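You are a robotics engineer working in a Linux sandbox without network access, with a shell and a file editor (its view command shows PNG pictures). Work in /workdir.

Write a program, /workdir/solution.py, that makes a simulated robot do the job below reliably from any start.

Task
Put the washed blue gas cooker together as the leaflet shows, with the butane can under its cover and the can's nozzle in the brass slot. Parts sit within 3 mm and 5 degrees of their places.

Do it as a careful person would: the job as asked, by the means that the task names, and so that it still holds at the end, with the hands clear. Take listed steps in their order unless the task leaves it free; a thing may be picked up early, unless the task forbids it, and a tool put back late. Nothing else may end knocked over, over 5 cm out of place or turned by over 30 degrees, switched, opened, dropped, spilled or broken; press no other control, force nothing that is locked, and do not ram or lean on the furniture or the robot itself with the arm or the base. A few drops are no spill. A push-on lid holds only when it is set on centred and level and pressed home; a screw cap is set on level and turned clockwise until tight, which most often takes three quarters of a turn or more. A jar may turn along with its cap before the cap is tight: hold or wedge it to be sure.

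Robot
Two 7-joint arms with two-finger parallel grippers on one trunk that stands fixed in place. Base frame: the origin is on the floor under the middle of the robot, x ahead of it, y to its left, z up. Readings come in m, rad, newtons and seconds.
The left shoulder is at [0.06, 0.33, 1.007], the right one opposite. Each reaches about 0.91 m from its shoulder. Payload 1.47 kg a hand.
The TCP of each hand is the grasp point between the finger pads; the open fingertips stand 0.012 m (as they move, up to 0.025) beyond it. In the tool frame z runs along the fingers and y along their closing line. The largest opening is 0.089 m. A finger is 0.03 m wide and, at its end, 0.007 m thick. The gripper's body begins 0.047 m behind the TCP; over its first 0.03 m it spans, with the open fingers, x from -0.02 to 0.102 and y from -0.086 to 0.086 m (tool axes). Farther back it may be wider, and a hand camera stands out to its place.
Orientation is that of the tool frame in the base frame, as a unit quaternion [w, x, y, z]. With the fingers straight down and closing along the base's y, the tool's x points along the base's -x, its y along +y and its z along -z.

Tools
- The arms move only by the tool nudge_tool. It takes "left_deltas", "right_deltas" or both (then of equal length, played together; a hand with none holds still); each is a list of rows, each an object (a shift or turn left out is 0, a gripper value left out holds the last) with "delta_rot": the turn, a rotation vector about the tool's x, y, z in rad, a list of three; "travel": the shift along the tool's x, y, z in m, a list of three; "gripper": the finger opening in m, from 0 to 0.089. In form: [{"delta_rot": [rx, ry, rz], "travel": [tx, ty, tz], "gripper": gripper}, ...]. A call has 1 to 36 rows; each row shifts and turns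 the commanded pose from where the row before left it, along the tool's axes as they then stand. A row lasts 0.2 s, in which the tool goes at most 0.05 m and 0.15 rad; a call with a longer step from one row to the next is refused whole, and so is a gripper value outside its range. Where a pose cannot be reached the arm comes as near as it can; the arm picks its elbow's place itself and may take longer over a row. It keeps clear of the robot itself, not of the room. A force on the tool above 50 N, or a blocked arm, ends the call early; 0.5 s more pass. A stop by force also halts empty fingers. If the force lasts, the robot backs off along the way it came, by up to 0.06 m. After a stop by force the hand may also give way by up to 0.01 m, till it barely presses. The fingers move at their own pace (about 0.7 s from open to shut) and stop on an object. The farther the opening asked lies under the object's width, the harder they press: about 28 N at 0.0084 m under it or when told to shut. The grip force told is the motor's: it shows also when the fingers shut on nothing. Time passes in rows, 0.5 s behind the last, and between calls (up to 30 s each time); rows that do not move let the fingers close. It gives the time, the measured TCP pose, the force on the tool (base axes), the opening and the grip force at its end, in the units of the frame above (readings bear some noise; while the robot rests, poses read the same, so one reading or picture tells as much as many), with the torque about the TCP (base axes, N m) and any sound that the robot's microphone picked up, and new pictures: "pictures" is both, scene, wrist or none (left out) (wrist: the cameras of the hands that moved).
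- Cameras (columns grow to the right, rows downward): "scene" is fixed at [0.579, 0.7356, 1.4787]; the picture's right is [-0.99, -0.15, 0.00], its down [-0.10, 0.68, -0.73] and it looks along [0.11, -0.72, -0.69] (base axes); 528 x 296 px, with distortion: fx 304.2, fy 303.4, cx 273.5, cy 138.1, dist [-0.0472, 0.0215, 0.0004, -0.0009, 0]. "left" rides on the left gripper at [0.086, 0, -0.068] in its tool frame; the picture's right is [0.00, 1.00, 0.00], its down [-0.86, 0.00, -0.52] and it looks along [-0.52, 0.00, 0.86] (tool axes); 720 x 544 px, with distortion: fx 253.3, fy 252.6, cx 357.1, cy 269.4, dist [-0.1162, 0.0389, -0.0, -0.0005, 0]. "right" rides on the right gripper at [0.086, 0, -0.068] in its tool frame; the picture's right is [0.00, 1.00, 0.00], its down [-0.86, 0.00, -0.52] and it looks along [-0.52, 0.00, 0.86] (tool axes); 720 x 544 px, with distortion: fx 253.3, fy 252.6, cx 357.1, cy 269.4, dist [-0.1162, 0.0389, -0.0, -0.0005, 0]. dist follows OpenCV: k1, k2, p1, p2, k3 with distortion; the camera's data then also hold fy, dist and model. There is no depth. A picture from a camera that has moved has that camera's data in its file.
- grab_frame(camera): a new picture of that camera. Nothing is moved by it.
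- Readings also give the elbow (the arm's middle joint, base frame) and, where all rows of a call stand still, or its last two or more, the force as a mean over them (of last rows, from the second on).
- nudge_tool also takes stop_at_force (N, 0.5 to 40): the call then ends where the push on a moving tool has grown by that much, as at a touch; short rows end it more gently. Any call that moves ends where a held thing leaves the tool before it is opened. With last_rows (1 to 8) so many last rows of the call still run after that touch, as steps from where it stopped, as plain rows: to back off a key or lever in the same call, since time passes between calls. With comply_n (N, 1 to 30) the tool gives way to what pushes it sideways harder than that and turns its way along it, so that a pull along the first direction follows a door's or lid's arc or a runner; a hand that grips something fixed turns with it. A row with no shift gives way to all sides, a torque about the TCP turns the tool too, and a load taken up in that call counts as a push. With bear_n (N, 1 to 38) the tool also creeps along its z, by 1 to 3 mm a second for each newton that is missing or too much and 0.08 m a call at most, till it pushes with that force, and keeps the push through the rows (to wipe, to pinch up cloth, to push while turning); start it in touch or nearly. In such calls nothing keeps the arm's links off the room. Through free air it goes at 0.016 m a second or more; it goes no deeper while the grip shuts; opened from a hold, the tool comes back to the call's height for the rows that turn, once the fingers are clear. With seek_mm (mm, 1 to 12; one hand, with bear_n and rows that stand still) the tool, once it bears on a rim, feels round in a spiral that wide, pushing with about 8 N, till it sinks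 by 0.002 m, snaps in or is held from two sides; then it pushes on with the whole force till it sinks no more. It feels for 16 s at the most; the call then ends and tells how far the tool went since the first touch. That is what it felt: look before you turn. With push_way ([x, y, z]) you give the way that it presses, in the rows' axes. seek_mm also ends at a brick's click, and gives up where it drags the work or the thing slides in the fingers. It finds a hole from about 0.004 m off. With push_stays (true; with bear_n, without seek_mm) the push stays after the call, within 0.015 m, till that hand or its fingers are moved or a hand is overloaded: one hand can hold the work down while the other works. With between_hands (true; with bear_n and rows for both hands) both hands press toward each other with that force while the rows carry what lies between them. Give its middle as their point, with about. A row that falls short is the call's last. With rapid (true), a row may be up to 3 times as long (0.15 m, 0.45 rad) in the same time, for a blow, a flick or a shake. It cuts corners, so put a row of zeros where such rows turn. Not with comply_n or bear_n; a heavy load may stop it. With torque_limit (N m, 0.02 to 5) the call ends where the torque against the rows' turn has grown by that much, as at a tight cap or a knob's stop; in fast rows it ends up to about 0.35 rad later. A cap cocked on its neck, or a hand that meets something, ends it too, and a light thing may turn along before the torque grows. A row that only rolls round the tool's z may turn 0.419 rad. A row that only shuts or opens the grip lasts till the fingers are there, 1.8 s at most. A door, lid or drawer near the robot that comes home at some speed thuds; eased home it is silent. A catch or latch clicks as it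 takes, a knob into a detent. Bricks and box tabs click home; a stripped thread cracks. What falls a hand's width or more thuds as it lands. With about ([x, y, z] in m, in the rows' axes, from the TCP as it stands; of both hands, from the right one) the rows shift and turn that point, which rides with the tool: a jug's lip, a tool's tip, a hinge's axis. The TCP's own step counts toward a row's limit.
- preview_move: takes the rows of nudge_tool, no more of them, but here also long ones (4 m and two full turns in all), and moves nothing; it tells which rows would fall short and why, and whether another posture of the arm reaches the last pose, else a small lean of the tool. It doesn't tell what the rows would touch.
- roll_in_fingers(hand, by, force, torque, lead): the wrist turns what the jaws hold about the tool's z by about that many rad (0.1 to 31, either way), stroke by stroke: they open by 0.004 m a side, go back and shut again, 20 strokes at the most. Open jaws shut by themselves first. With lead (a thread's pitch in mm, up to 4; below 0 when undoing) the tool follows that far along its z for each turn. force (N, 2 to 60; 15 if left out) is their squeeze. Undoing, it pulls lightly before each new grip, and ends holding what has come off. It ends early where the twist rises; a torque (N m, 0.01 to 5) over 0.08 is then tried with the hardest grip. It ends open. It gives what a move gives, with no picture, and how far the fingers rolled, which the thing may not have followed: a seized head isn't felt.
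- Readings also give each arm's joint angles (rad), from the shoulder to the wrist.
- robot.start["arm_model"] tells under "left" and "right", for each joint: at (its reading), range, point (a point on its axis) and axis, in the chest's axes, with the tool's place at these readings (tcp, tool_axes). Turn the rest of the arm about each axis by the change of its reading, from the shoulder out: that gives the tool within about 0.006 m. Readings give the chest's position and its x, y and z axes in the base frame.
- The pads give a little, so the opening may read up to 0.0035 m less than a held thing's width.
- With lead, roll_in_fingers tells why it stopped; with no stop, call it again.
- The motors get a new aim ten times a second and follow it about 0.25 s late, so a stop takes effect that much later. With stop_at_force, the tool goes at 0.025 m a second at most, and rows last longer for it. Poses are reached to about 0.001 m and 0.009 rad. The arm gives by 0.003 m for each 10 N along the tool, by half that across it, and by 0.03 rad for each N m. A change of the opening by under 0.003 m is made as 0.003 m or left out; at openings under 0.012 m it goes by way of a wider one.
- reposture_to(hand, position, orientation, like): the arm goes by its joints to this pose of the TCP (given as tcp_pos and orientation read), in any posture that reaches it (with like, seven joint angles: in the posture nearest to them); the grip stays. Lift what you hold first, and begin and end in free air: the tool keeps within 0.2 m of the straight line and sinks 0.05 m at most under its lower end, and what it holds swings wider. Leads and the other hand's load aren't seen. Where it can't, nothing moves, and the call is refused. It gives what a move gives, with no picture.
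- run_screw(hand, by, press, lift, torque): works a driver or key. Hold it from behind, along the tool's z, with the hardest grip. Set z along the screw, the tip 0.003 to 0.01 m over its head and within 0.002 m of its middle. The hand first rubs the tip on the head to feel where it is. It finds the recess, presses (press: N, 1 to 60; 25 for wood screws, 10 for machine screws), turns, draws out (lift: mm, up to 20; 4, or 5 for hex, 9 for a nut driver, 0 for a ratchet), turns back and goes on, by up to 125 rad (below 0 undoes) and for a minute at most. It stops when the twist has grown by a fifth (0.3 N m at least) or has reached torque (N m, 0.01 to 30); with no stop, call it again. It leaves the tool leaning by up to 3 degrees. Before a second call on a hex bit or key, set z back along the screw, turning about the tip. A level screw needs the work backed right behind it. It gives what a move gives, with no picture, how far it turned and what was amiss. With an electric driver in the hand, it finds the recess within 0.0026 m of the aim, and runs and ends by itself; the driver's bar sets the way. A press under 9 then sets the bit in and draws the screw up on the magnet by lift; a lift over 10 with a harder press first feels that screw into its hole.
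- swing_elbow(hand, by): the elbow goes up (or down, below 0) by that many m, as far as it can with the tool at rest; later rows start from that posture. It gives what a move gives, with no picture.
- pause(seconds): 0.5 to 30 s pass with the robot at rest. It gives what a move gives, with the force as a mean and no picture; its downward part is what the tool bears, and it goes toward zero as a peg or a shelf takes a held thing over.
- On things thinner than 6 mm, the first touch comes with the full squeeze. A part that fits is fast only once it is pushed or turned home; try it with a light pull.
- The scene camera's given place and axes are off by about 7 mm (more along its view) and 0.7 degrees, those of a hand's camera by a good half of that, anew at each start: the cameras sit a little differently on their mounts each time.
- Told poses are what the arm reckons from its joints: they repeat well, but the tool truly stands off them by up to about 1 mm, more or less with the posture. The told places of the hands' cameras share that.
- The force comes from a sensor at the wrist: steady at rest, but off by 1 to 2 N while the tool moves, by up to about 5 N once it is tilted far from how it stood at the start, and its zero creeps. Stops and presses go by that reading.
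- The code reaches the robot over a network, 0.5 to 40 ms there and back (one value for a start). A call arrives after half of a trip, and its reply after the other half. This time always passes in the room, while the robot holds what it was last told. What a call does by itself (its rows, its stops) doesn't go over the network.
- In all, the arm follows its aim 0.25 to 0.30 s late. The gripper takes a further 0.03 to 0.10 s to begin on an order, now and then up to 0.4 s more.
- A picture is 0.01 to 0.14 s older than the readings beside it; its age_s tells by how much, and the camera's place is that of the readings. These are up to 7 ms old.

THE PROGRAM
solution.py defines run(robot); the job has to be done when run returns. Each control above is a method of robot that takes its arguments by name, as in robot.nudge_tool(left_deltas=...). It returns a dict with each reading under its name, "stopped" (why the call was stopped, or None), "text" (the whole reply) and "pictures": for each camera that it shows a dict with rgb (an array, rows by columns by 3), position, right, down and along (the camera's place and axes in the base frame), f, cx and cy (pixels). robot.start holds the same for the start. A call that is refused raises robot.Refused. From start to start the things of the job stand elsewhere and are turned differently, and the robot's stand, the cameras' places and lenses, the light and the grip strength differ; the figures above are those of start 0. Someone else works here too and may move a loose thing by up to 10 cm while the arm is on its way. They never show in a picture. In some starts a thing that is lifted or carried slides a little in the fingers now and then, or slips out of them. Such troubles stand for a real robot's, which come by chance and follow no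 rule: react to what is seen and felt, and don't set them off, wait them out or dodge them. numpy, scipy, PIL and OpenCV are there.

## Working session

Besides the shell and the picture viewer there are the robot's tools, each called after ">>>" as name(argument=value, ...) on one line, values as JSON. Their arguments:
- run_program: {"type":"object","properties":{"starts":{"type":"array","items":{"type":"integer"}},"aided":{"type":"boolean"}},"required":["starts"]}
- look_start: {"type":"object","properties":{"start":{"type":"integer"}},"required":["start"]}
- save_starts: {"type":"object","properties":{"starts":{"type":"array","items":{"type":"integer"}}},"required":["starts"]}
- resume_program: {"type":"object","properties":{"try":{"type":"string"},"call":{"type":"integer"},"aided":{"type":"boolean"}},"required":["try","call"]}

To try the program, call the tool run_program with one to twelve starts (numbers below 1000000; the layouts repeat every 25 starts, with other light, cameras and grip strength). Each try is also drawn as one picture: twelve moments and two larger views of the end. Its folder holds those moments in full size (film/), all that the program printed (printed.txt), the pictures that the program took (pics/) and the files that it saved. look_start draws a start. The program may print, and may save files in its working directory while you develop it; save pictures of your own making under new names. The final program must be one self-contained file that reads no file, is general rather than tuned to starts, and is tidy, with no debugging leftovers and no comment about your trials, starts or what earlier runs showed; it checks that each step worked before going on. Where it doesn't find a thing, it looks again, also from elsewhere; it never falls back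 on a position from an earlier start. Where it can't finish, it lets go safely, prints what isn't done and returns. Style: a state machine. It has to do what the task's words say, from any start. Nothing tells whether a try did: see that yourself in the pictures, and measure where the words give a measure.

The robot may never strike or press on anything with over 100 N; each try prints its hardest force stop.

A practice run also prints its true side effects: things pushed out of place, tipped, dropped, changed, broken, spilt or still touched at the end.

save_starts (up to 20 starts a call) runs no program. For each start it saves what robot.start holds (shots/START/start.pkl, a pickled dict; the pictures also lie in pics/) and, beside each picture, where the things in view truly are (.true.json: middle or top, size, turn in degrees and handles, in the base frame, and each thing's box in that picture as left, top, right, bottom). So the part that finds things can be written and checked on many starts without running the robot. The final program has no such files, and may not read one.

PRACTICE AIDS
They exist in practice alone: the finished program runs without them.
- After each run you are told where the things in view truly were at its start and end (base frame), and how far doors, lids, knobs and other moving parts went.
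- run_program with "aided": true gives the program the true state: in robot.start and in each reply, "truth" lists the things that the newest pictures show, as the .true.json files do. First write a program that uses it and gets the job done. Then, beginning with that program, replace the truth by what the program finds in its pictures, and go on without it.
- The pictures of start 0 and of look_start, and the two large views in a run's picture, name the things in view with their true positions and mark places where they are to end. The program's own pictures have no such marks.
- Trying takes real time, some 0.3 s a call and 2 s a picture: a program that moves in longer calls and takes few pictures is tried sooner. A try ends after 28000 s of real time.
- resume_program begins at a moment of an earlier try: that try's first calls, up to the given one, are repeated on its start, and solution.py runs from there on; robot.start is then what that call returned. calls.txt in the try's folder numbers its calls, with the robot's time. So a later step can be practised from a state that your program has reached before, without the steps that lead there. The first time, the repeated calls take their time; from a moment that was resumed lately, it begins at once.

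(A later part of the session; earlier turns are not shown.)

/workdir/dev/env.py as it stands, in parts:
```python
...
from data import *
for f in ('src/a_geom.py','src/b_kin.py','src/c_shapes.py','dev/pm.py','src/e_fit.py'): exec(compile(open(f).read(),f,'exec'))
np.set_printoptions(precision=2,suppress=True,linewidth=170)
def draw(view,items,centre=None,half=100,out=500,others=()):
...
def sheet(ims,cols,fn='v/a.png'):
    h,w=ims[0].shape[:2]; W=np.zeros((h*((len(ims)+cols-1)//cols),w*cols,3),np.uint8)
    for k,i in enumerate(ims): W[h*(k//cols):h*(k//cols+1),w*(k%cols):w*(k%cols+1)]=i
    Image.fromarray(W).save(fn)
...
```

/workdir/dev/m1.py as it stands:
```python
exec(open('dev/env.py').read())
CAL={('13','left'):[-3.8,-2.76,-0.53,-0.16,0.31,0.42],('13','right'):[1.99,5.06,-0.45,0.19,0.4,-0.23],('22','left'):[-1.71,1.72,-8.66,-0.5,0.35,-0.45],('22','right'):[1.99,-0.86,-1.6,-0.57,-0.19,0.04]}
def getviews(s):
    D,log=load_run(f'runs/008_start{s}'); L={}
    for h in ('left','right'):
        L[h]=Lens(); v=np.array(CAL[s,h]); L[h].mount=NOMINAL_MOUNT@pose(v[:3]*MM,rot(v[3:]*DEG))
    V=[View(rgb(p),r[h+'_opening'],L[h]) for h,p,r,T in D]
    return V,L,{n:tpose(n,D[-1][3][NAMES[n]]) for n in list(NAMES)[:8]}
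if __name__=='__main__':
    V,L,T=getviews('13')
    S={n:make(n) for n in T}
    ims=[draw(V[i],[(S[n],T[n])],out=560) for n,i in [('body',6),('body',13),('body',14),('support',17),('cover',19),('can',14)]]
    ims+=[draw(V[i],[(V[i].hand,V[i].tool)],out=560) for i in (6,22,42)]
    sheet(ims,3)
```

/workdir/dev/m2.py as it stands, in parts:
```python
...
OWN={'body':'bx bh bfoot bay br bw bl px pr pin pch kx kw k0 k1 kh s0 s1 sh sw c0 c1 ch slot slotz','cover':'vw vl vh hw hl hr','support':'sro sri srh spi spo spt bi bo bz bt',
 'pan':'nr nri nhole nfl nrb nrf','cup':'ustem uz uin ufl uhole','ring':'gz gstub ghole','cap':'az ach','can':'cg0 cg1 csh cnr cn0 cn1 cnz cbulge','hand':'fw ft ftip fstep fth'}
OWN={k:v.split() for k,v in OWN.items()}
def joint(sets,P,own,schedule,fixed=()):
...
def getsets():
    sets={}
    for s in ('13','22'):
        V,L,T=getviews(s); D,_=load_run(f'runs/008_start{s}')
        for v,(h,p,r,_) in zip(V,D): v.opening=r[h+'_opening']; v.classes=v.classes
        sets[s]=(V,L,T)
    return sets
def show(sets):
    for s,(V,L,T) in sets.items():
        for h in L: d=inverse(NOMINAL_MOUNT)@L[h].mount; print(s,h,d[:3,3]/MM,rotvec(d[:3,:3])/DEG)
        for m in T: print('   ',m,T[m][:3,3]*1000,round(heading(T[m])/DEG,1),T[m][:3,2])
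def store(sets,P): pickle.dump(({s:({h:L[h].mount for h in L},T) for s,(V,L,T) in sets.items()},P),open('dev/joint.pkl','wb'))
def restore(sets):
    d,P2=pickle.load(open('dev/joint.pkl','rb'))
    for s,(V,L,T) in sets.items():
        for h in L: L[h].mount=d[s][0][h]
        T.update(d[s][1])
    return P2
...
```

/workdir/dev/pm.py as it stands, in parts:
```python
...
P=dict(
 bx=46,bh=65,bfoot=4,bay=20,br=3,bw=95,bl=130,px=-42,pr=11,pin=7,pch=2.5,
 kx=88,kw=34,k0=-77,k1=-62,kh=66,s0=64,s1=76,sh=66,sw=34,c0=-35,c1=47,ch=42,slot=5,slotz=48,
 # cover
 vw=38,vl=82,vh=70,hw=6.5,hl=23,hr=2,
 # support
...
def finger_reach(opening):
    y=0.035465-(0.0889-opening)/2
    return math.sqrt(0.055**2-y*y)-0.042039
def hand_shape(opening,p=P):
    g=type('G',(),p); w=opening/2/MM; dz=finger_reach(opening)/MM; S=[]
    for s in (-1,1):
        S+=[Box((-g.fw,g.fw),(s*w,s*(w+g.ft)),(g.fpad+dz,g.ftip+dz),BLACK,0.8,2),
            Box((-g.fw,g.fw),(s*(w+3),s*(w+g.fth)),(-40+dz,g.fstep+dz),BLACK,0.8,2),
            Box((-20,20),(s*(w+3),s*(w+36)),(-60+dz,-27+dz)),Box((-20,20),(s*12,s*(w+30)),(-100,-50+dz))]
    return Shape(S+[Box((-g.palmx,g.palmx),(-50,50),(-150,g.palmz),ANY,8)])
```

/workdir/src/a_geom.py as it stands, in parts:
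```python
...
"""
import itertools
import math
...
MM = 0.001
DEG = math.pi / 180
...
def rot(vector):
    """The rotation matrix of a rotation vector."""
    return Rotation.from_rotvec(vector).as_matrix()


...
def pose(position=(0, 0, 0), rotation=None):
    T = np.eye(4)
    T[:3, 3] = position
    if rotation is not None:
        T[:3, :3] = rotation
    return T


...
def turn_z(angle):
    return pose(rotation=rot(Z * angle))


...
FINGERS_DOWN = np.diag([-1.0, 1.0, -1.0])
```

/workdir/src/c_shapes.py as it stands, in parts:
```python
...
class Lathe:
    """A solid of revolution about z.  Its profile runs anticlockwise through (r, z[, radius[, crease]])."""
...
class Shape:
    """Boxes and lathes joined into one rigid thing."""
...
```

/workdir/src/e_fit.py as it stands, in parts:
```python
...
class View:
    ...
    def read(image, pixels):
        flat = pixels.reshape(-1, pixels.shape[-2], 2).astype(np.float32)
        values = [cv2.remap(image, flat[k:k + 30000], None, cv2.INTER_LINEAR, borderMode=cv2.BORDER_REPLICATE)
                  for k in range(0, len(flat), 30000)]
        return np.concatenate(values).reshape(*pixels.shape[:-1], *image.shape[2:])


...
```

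View /workdir/v/a.png

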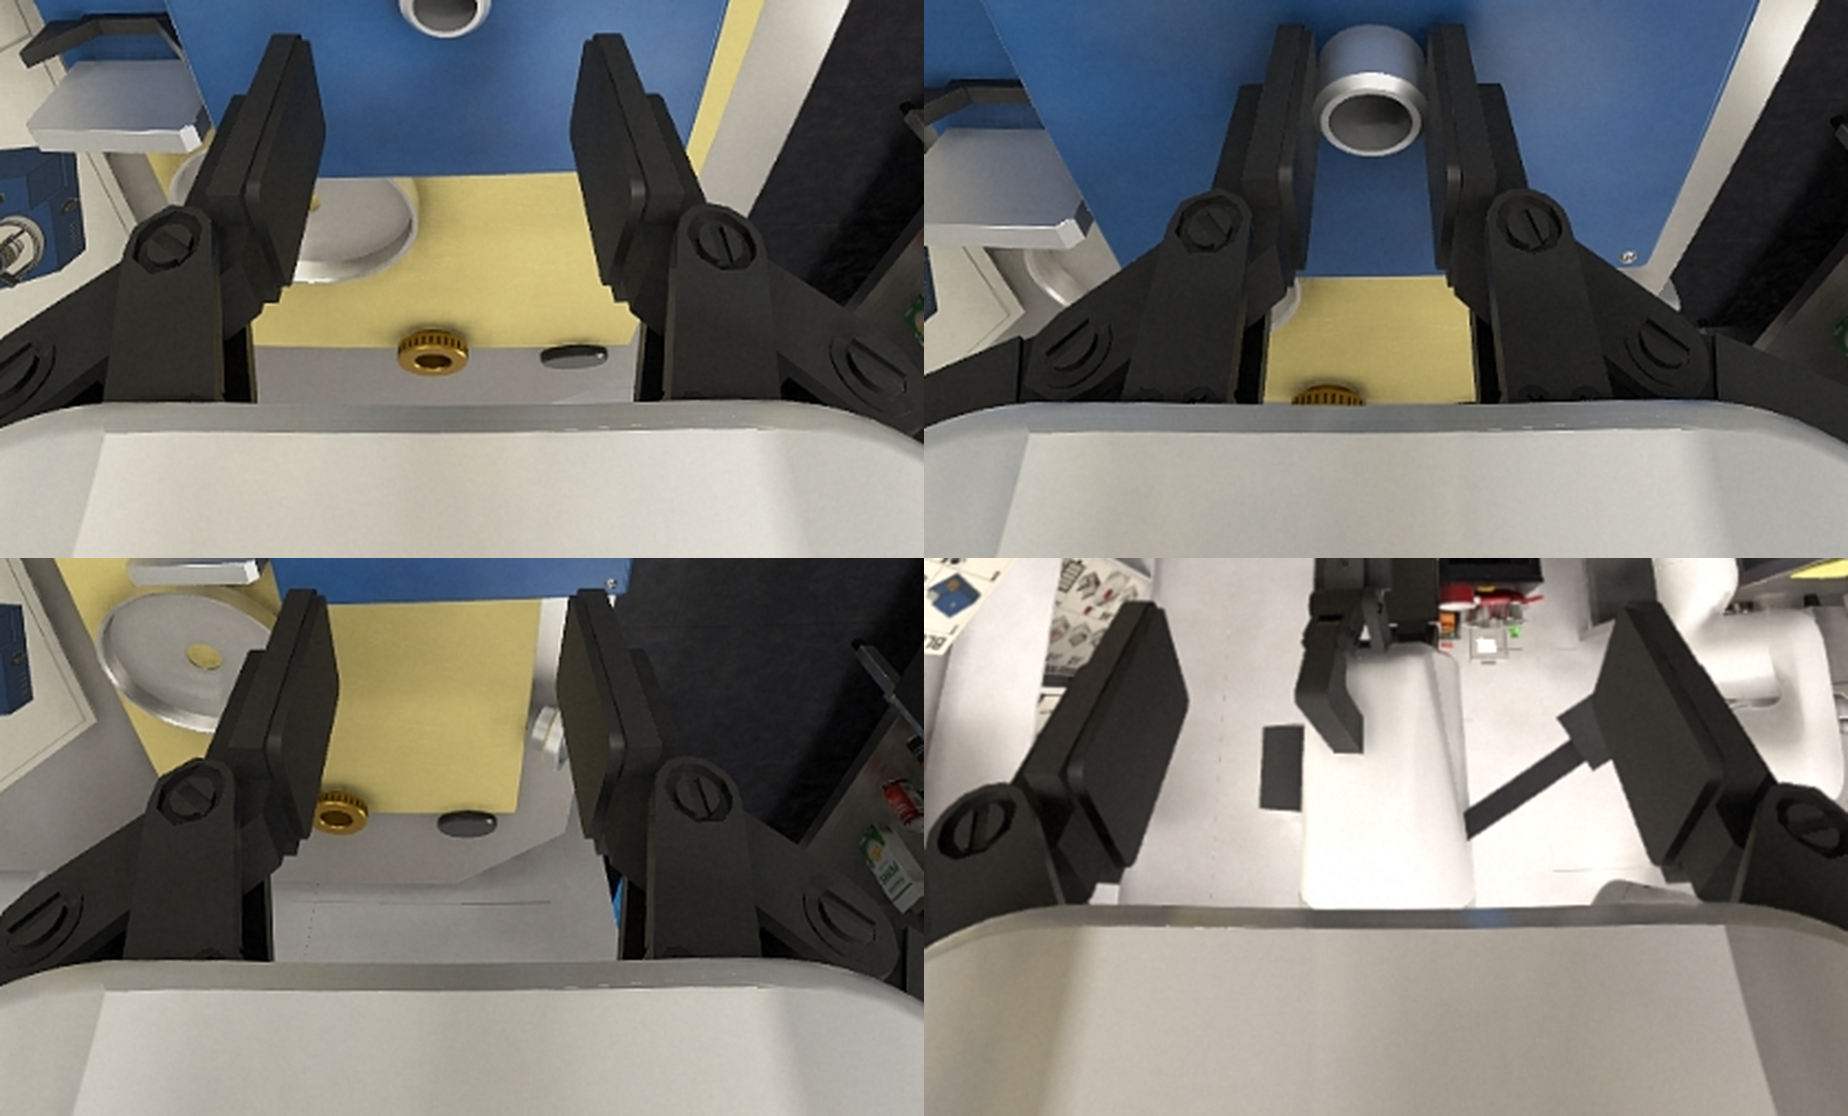

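```bash
cd /workdir && python3 - <<'E'
s=open('dev/pm.py').read()
i=s.index("def hand_shape")
s=s[:i]+'''P.update(f0=0,bkw=8.5,fr=1.2)
def hand_shape(opening,p=P):
    g=type('G',(),p); w=opening/2/MM; dz=finger_reach(opening)/MM; S=[]
    for s in (-1,1):
        S+=[Box((-g.fw,g.fw),(s*(w+g.f0),s*(w+g.ft)),(-27+dz,g.ftip+dz),BLACK,g.fr,2),
            Box((-g.bkw,g.bkw),(s*(w+3),s*(w+g.fth)),(-36+dz,g.fstep+dz),BLACK,0.8,2),
            Box((-17,17),(s*(w+1),s*(w+20)),(-50+dz,-26+dz)),Box((-10,10),(s*(w+10),s*(w+42)),(-70+dz,-33+dz)),Box((-17,17),(s*min(12,w+2),s*(w+20)),(-70,-40+dz))]
    return Shape(S+[Box((-27,27),(-54,54),(-150,-46),ANY,6)])
'''
open('dev/pm.py','w').write(s)
E
cat > dev/m4.py <<'E'
exec(open("dev/m2.py").read().split("\nif __name__")[0])
sets=getsets(); P.update(restore(sets)); P.update(f0=0,bkw=8.5,fr=1.2,ft=6.5,fth=12.5,fstep=0,nri=68,nr=70.6,pch=2.5,pin=7.5)
sets['22'][2].pop('cup',None)
OWN['hand']='fw ft ftip fstep fth f0 bkw'.split()
joint(sets,P,OWN,[4,3,2,2,2],fixed=['nri','pch']); show(sets); store(sets,P)
V,L,T=sets['13']
for v in V: v.hand=hand_shape(v.opening,P)
print([round(v.opening,3) for v in V])
sheet([draw(V[i],[(V[i].hand,V[i].tool)],out=600,centre=c,half=h) for i,c,h in [(33,(450,350),60),(36,(270,350),60),(20,(450,350),60),(14,(270,350),60)]],2)
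E
time python3 dev/m4.py
```

```text
4 {'body': np.float64(0.73), 'hand': np.float64(0.49), 'support': np.float64(0.69), 'can': np.float64(0.81), 'cup': np.float64(0.79), 'cover': np.float64(0.84), 'pan': np.float64(0.72), 'ring': np.float64(0.71), 'cap': np.float64(0.85)}
3 {'body': np.float64(0.74), 'hand': np.float64(0.54), 'support': np.float64(0.7), 'can': np.float64(0.82), 'cup': np.float64(0.8), 'cover': np.float64(0.85), 'pan': np.float64(0.75), 'ring': np.float64(0.74), 'cap': np.float64(0.85)}
2 {'body': np.float64(0.75), 'hand': np.float64(0.6), 'support': np.float64(0.71), 'can': np.float64(0.84), 'cup': np.float64(0.8), 'cover': np.float64(0.86), 'pan': np.float64(0.75), 'ring': np.float64(0.76), 'cap': np.float64(0.86)}
2 {'body': np.float64(0.74), 'hand': np.float64(0.62), 'support': np.float64(0.71), 'can': np.float64(0.84), 'cup': np.float64(0.81), 'cover': np.float64(0.86), 'pan': np.float64(0.76), 'ring': np.float64(0.76), 'cap': np.float64(0.86)}
2 {'body': np.float64(0.74), 'hand': np.float64(0.69), 'support': np.float64(0.71), 'can': np.float64(0.83), 'cup': np.float64(0.8), 'cover': np.float64(0.86), 'pan': np.float64(0.75), 'ring': np.float64(0.76), 'cap': np.float64(0.86)}
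{'bx': 45.8, 'bh': 66.2, 'bfoot': 5.6, 'bay': 26.7, 'br': 3.7, 'bw': 94.6, 'bl': 129.7, 'px': -42.3, 'pr': 12.0, 'pin': 7.6, 'kx': 87.8, 'kw': 34.0, 'k0': -78.8, 'k1': -62.4, 'kh': 70.7, 's0': 65.3, 's1': 78.5, 'sh': 67.1, 'sw': 34.2, 'c0': -30.2, 'c1': 44.9, 'ch': 50.4, 'slot': 4.6, 'slotz': 53.2, 'vw': 37.8, 'vl': 81.8, 'vh': 68.0, 'hw': 6.7, 'hl': 24.8, 'hr': 2.9, 'sro': 65.0, 'sri': 61.7, 'srh': 12.6, 'spi': 54.5, 'spo': 62.8, 'spt': 2.3, 'bi': 33.4, 'bo': 77.6, 'bz': 42.5, 'bt': 2.2, 'nr': 70.8, 'nhole': 12.7, 'nfl': 3.1, 'nrb': 69.8, 'nrf': 66.9, 'ustem': 17.7, 'uz': 13.4, 'uin': 19.8, 'ufl': 16.9, 'uhole': 12.2, 'gz': 6.4, 'gstub': 18.8, 'ghole': 14.1, 'az': 7.2, 'ach': 2.3, 'cg0': 36.4, 'cg1': 99.7, 'csh': 104.0, 'cnr': 16.1, 'cn0': 119.5, 'cn1': 124.4, 'cnz': 2.7, 'cbulge': 23.9, 'fw': 15.1, 'ft': 7.8, 'ftip': 11.1, 'fstep': -1.1, 'fth': 12.9, 'f0': 0.1, 'bkw': 9.7}
13 left [-4.87 -2.83  2.47] [-0.16  0.5   0.14]
13 right [ 1.67  4.32 -0.15] [ 0.07  0.46 -0.23]
    body [562.13  91.23 752.05] -90.1 [-0. -0.  1.]
    pan [635.46 326.05 751.99] -90.0 [-0.  0.  1.]
    support [ 631.78 -143.68  752.05] -90.1 [-0.  0.  1.]
    cup [406.53 320.31 752.03] -100.2 [ 0. -0.  1.]
    ring [461.7  446.17 751.89] 19.0 [-0.  0.  1.]
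    cap [563.85 460.2  752.01] 92.6 [-0. -0.  1.]
    can [ 438.78 -147.47  751.99] 166.0 [-0. -0.  1.]
    cover [ 460.35 -286.5   751.99] 2.9 [-0.  0.  1.]
22 left [-1.74  2.05 -8.3 ] [-0.42  0.35  0.28]
22 right [ 1.45 -1.45 -1.48] [-0.63 -0.08  0.07]
    body [611.09 -74.35 751.98] -89.9 [0. 0. 1.]
    pan [686.58 160.07 752.02] -89.7 [0. 0. 1.]
    support [ 681.34 -308.73  752.02] -89.9 [-0.  0.  1.]
    ring [542.37 285.87 751.96] 11.9 [-0. -0.  1.]
    cap [680.49 288.21 751.99] 81.0 [-0.  0.  1.]
    can [ 474.35 -260.18  752.05] -74.0 [0. 0. 1.]
    cover [ 494.6  -453.11  752.01] 95.7 [0. 0. 1.]
[0.089, 0.089, 0.089, 0.089, 0.089, 0.089, 0.089, 0.089, 0.089, 0.089, 0.089, 0.089, 0.089, 0.089, 0.089, 0.089, 0.089, 0.089, 0.089, 0.089, 0.089, 0.089, 0.06, 0.03, 0.0, 0.089, 0.089, 0.089, 0.089, 0.089, 0.089, 0.089, 0.089, 0.089, 0.089, 0.089, 0.089, 0.089, 0.089, 0.089, 0.089, 0.089, 0.06, 0.03, 0.0]
real	0m27.114s
user	0m44.568s
sys	0m1.395s
```

View /workdir/v/a.png

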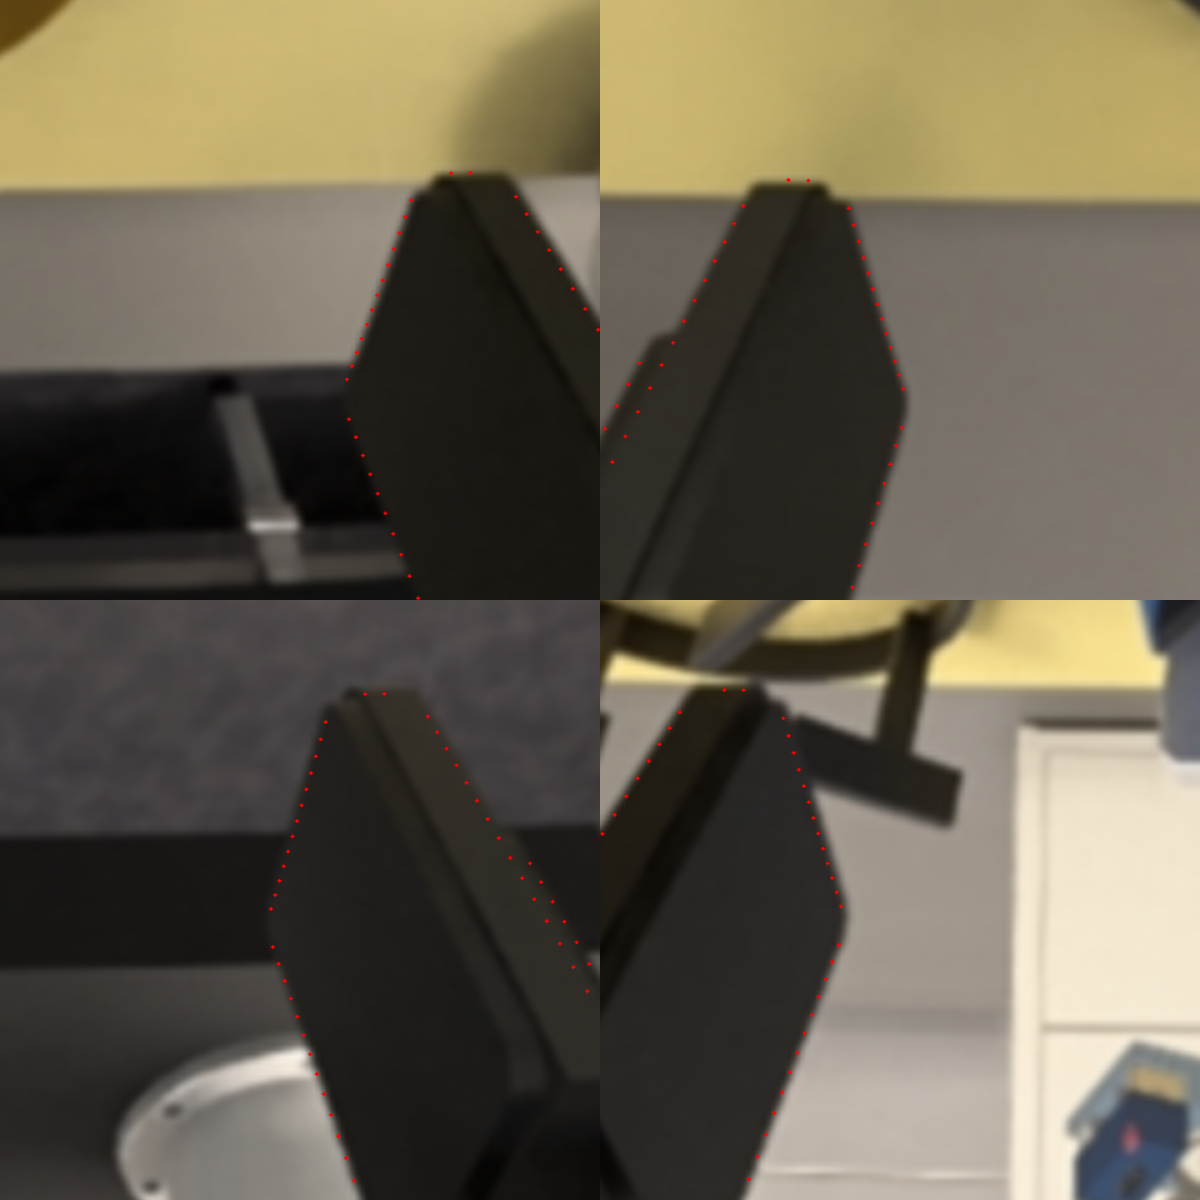

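```bash
cd /workdir && cat > src/d_models.py <<'E'

# ---------------------------------------------------------------------------------------------- the hand

WIDE_OPEN = 0.0889
FINGER_TIP, PAD_HALF = 11.3 * MM, 15 * MM
NOMINAL_MOUNT = pose([0.0866, 0, -0.068], np.array([[0, 1, 0], [-0.8557, 0, -0.5175], [-0.5175, 0, 0.8557]]).T)


def finger_reach(opening):
    """How much farther the fingers stand out than when wide open: they swing on links."""
    return math.sqrt(0.055 ** 2 - (0.035465 - (WIDE_OPEN - opening) / 2) ** 2) - 0.042039


@functools.lru_cache(maxsize=64)
def hand_shape(opening):
    """The hand as its own camera sees it."""
    w, out = opening / 2 / MM, finger_reach(opening) / MM
    solids = [Box((-27, 27), (-54, 54), (-150, -46), radius=6)]
    for s in (-1, 1):
        solids += [Box((-15.1, 15.1), (s * (w + 0.1), s * (w + 7.8)), (out - 27, out + 11.1), BLACK, 1.2, 1.5),
                   Box((-9.7, 9.7), (s * (w + 3), s * (w + 12.9)), (out - 36, out - 1.1), BLACK, 0.8, 3),
                   Box((-17, 17), (s * (w + 1), s * (w + 20)), (out - 50, out - 26)),
                   Box((-10, 10), (s * (w + 10), s * (w + 42)), (out - 70, out - 33)),
                   Box((-17, 17), (s * min(12, w + 2), s * (w + 20)), (-70, out - 40))]
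    return Shape(solids)


def balls(xs, ys, zs, radius):
    return np.array([(*p, radius) for p in itertools.product(xs, ys, zs)], float) * MM


@functools.lru_cache(maxsize=64)
def hand_balls(opening):
    """Balls (x, y, z, radius) that fill the hand with its camera and wrist."""
    w, out = opening / 2 / MM, finger_reach(opening) / MM
    knuckle_y, knuckle_z = np.interp(w, (0, 28, 44.5), (46, 69, 78)), np.interp(w, (0, 28, 44.5), (-48, -55, -69))
    rows = [balls((-13, 13), np.linspace(-40, 40, 7), (-59,), 12),
            balls((-14, 14), (-34, 0, 34), (-80, -105, -130), 21), balls((0,), (0,), (-160, -200, -240), 48),
            balls((-50,), (-12, 12), (-92, -110), 13), balls((55, 72), (0,), (-100,), 12),
            balls((78,), (-9, 9), (-78,), 8), balls((90,), (-9, 9), (-68, -88), 8), balls((98,), (-9, 9), (-77,), 8)]
    for s in (-1, 1):
        rows += [balls(np.linspace(-14, 14, 8), (s * (w + 1), s * (w + 6.5)), out + np.array([10.5, 6, 0, -8, -17, -25]), 1),
                 balls((-6.5, 0, 6.5), (s * (w + 10),), out + np.array([-2, -8, -15, -22]), 2.8),
                 balls((-9, 0, 9), (s * (w + 11),), (out - 33,), 7.5), balls((0,), (s * (w + 25),), (out - 47,), 9),
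                 balls((0,), (s * knuckle_y,), (knuckle_z,), 9)]
    return np.vstack(rows)


class Grip:
    """A way to hold a part: the tool's pose in the part's frame, and the finger openings that go with it.

    The pads close along the y axis of base, on a band that stands along its z axis.  The tool leans about the
    closing line, camera up for a positive lean, and the pads' lowest corner is at the height low."""

    def __init__(self, base, width, low, lean, wide, loose, cost=0.0):
        self.width, self.wide, self.loose = width * MM, wide * MM, loose * MM
        self.cost = cost + (lean / 50) ** 2
        R = rot(Y * lean * DEG) @ FINGERS_DOWN
        side = 1 if lean >= 0 else -1
        corner = np.array([side * PAD_HALF * (1 - abs(lean) / 45), 0, low * MM])
        tip = corner + side * PAD_HALF * R[:, 0]
        self.tool = base @ pose(tip - (FINGER_TIP + finger_reach(self.width)) * R[:, 2], R)


# ------------------------------------------------------------------------------- the cooker and its parts
# The body's frame lies under the middle of its box: x points to the can's bay, -y to the front with the knob.
# A part's frame lies under its middle as it stands upright.

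POST_X, DECK, BAY_X, BAY_FLOOR = -42.3, 66.2, 87.8, 26.7


def at(x=0.0, y=0.0, z=0.0, turn=0.0):
    return pose(np.array([x, y, z]) * MM, rot(Z * turn * DEG))


class Thing:
    """Something to find in pictures.  Its colour shows in a blob of some radius round a point of it."""

    def __init__(self, name, shape, colour, blob_at, blob_radius, symmetry):
        self.name, self.shape, self.colour = name, shape, colour
        self.blob_at, self.blob_radius = np.array(blob_at) * MM, blob_radius * MM
        self.round = symmetry is None
        self.period = 2 * math.pi / (symmetry or 24)
        self.turns = np.array([turn_z(k * self.period) for k in range(symmetry or 24)])


class Part(Thing):
    """A loose part.  It first meets the cooker at entry over its seat, and may be let go from caught downward."""

    def __init__(self, *look, seat, entry, caught, grips):
        super().__init__(*look)
        self.seat, self.entry, self.caught, self.grips = seat, entry * MM, caught * MM, grips


def body_shape():
    solids = [Box((-129.7, 45.8), (-94.6, 94.6), (5.6, DECK), BLUE, 3.7, 6),
              Box((-125, 129.7), (-94.6, 94.6), (5.6, BAY_FLOOR), BLUE, 3.7, 6),
              Lathe([(7.6, 60), (12, 60), (12, 80.5), (9.5, 83), (7.6, 83, 0, 1)], SILVER, 2.5, (POST_X, 0)),
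              Box((BAY_X - 10, BAY_X + 10), (-78.8, -62.4), (18, 53.2), ANY, 0.5, 3),
              Box((BAY_X - 34.2, BAY_X + 34.2), (65.3, 78.5), (18, 67.1), SILVER, 3, 4),
              Box((0, 32), (-114, -94), (18, 52))]
    for s in (-1, 1):
        solids.append(Box((BAY_X + s * 4.6, BAY_X + s * 34), (-78.8, -62.4), (18, 70.7), ANY, 3, 4))
        solids += [Box((BAY_X + s * 28, BAY_X + s * 32), (y - 3, y + 3), (18, 50), BLACK, 0, 4) for y in (-30.2, 44.9)]
    return Shape(solids)


def support_shape():
    solids = [Lathe([(61.7, 0), (65, 0), (65, 12.6, 0.5), (61.7, 12.6, 0.5)], BLACK, 4)]
    for k in range(4):
        frame = at(turn=45 + 90 * k)
        solids += [Box((54.5, 62.8), (-2.3, 2.3), (0, 44.5), BLACK, 0.7, 4, frame=frame),
                   Box((33.4, 77.6), (-2.2, 2.2), (42.5, 57), BLACK, 0.7, 4, frame=frame)]
    return Shape(solids)


def disc_grips(width, low):
    return [Grip(at(), width, low, lean, wide, width + 14, cost)
            for lean in (-15, 0, 15, 30, 45, 60) for wide, cost in ((width + 26, 0), (width + 12, 0.5))]


BOARD_THICKNESS = 12 * MM
BOARD = Thing("board", Shape([Box((-160, 160), (-440, 440), (-12, 0), YELLOW, 0.5, 12)]), YELLOW, (0, 0, 0), 150, 2)
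BODY = Thing("cooker body", body_shape(), BLUE, (POST_X, 0, 60), 90, 1)
LYING = pose(rotation=np.array([Z, -Y, X]).T)

PAN = Part("drip pan", Shape([Lathe([(12.7, 0), (69.8, 0, 1), (70.8, 16, 0.8), (68, 16, 0.8), (66.9, 3.1, 0, 1),
                                     (12.7, 3.1)], SILVER, 4)]), SILVER, (0, 0, 6), 70, None,
           seat=at(POST_X, 0, DECK), entry=17, caught=10,
           grips=[Grip(at(y=s * 68.2), 4, 5, lean, 26, 18) for s in (-1, 1) for lean in (0, 15, 30)])
CUP = Part("silver cup", Shape([Lathe([(12.2, 0), (17.7, 0, 0.5), (17.7, 13.4), (26, 13.4, 0.5), (26, 24, 1, 1),
                                       (19.8, 24, 1, 1), (19.8, 16.9), (12.2, 16.9, 0, 1)], SILVER, 2.5)]),
           SILVER, (0, 0, 14), 26, None,
           seat=at(POST_X, 0, DECK + 3), entry=14, caught=8, grips=disc_grips(52, 6))
RING = Part("brass ring", Shape([Lathe([(14.1, 0), (18.7, 0, 0.5), (18.7, 6.4), (27, 6.4, 0.3), (27, 17, 1.2),
                                        (14.1, 17, 1, 1)], BRASS, 2.5)]), BRASS, (0, 0, 12), 27, None,
            seat=at(POST_X, 0, DECK + 3 + 17.6), entry=6.5, caught=3.5, grips=disc_grips(54, 3.5))
CAP = Part("black cap", Shape([Lathe([(0, 0), (12.5, 0), (12.5, 7.2), (28, 7.2), (28, 11.7), (25.7, 14), (0, 14)],
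                                     BLACK, 2.5)]), BLACK, (0, 0, 11), 28, None,
           seat=at(POST_X, 0, DECK + 3 + 17.6 + 9.8), entry=7.2, caught=4.2, grips=disc_grips(56, 3.5))
SUPPORT = Part("pan support", support_shape(), BLACK, (0, 0, 10), 70, 4,
               seat=at(POST_X, 0, DECK + 3), entry=13, caught=7,
               grips=[Grip(at(turn=45) @ at(x=54, turn=turn), 4.5, 36, lean, 30, 22)
                      for turn in (0, 180) for lean in (-15, 0, 15, 30, 45)])
CAN = Part("butane can", Shape([Lathe([(0, 0), (28, 0, 2), (28, 36.4, 0, 1), (28, 99.7, 0, 1), (28, 104), (23.9, 113.8),
                                       (15.1, 119.5), (16.1, 119.5), (16.1, 124.4, 0.5, 1), (2.7, 124.4), (2.7, 137),
                                       (0, 137)], ANY, 3)]), GREEN, (0, 0, 68), 28, None,
           seat=at(BAY_X, 63.7, 57.5, -90) @ LYING, entry=40, caught=8,
           grips=[Grip(at(z=z) @ LYING @ at(turn=turn), 56, -11, lean, 86, 58, abs(z - 62) / 20)
                  for z in (62, 72) for turn in (0, 180) for lean in range(-60, 61, 15)])
COVER = Part("can cover", Shape([Box((-37.8, 37.8), (-81.8, 81.8), (0, 68), BLUE, 0.3, 5, True),
                                 Box((-6.7, 6.7), (-24.8, 24.8), (64, 84), BLACK, 2.9, 3)]), BLUE, (0, 0, 62), 38, 2,
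             seat=at(BAY_X, 0, BAY_FLOOR), entry=60, caught=8,
             grips=[Grip(at(turn=turn), width, 70, lean, width + 30, width + 16, cost)
                    for turn, width, cost in ((90, 13.4, 0), (0, 49.6, 0.6)) for lean in (-15, 0, 15, 30, 45)])
PARTS = (PAN, CUP, RING, CAP, SUPPORT, CAN, COVER)

# The table under the board, and the room behind the board where the leaflet leans; both in the board's frame.
TABLE = Shape([Box((-230, 800), (-900, 900), (-80, -12))])
LEAFLET = Shape([Box((0, 60), (-340, 340), (0, 335), frame=at(180, 0, -12) @ pose(rotation=rot(Y * 35 * DEG)))])
E
sed -i 's/^import itertools/import functools\nimport itertools/' src/a_geom.py
python3 - <<'E'
import json,glob,numpy as np
for s in range(25):
    T={}
    for f in glob.glob(f'/workdir/shots/{s}/pics/*.true.json'):
        for t in json.load(open(f))['things']: T[t['name']]=t
    b=T.get('blue cooker body'); 
    print(s,len(T),'body',b['centre'][:2],b['yaw'],b['tilt'],'| board',(T['yellow prep board']['centre'][:2],T['yellow prep board']['yaw']) if 'yellow prep board' in T else None,'| leaf',(T['gas cooker leaflet']['centre'],T['gas cooker leaflet']['yaw']) if 'gas cooker leaflet' in T else None)
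E
```

```text
0 8 body [0.69, -0.009] -91.0 0 | board None | leaf None
1 8 body [0.739, 0.117] 2.0 0 | board None | leaf None
2 9 body [0.552, -0.058] -6.0 2 | board ([0.61, -0.06], -90.0) | leaf None
3 9 body [0.593, -0.021] -91.0 0 | board ([0.602, -0.021], -91.0) | leaf None
4 9 body [0.679, 0.008] 88.0 0 | board ([0.71, -0.01], -90.0) | leaf None
5 9 body [0.651, -0.11] -90.0 0 | board ([0.66, -0.11], -90.0) | leaf None
6 8 body [0.675, 0.03] 1.0 0 | board None | leaf None
7 9 body [0.601, -0.01] -90.0 0 | board ([0.61, -0.01], -90.0) | leaf None
8 9 body [0.651, -0.06] -90.0 0 | board ([0.66, -0.06], -90.0) | leaf None
9 8 body [0.629, -0.068] 22.0 0 | board None | leaf None
10 9 body [0.647, 0.004] -91.0 0 | board ([0.656, 0.004], -91.0) | leaf None
11 9 body [0.645, -0.056] -91.0 0 | board ([0.654, -0.056], -91.0) | leaf None
12 9 body [0.614, -0.092] 176.0 0 | board ([0.66, -0.06], -90.0) | leaf None
13 9 body [0.552, 0.092] -90.0 0 | board ([0.561, 0.092], -90.0) | leaf None
14 9 body [0.651, -0.01] -90.0 0 | board ([0.66, -0.01], -90.0) | leaf None
15 9 body [0.554, 0.043] -14.0 2 | board ([0.605, 0.045], -89.0) | leaf None
16 9 body [0.642, -0.026] 87.0 0 | board ([0.71, -0.01], -90.0) | leaf None
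17 8 body [0.686, -0.038] -180.0 0 | board None | leaf None
18 9 body [0.643, -0.062] -90.0 0 | board ([0.652, -0.062], -90.0) | leaf None
19 8 body [0.684, 0.098] -92.0 0 | board None | leaf None
20 8 body [0.602, -0.011] -90.0 0 | board None | leaf None
21 9 body [0.55, -0.059] -90.0 0 | board ([0.559, -0.059], -90.0) | leaf None
22 8 body [0.602, -0.074] -90.0 0 | board None | leaf None
23 9 body [0.601, -0.11] -90.0 0 | board ([0.61, -0.11], -90.0) | leaf None
24 8 body [0.651, -0.06] -90.0 0 | board None | leaf None
```

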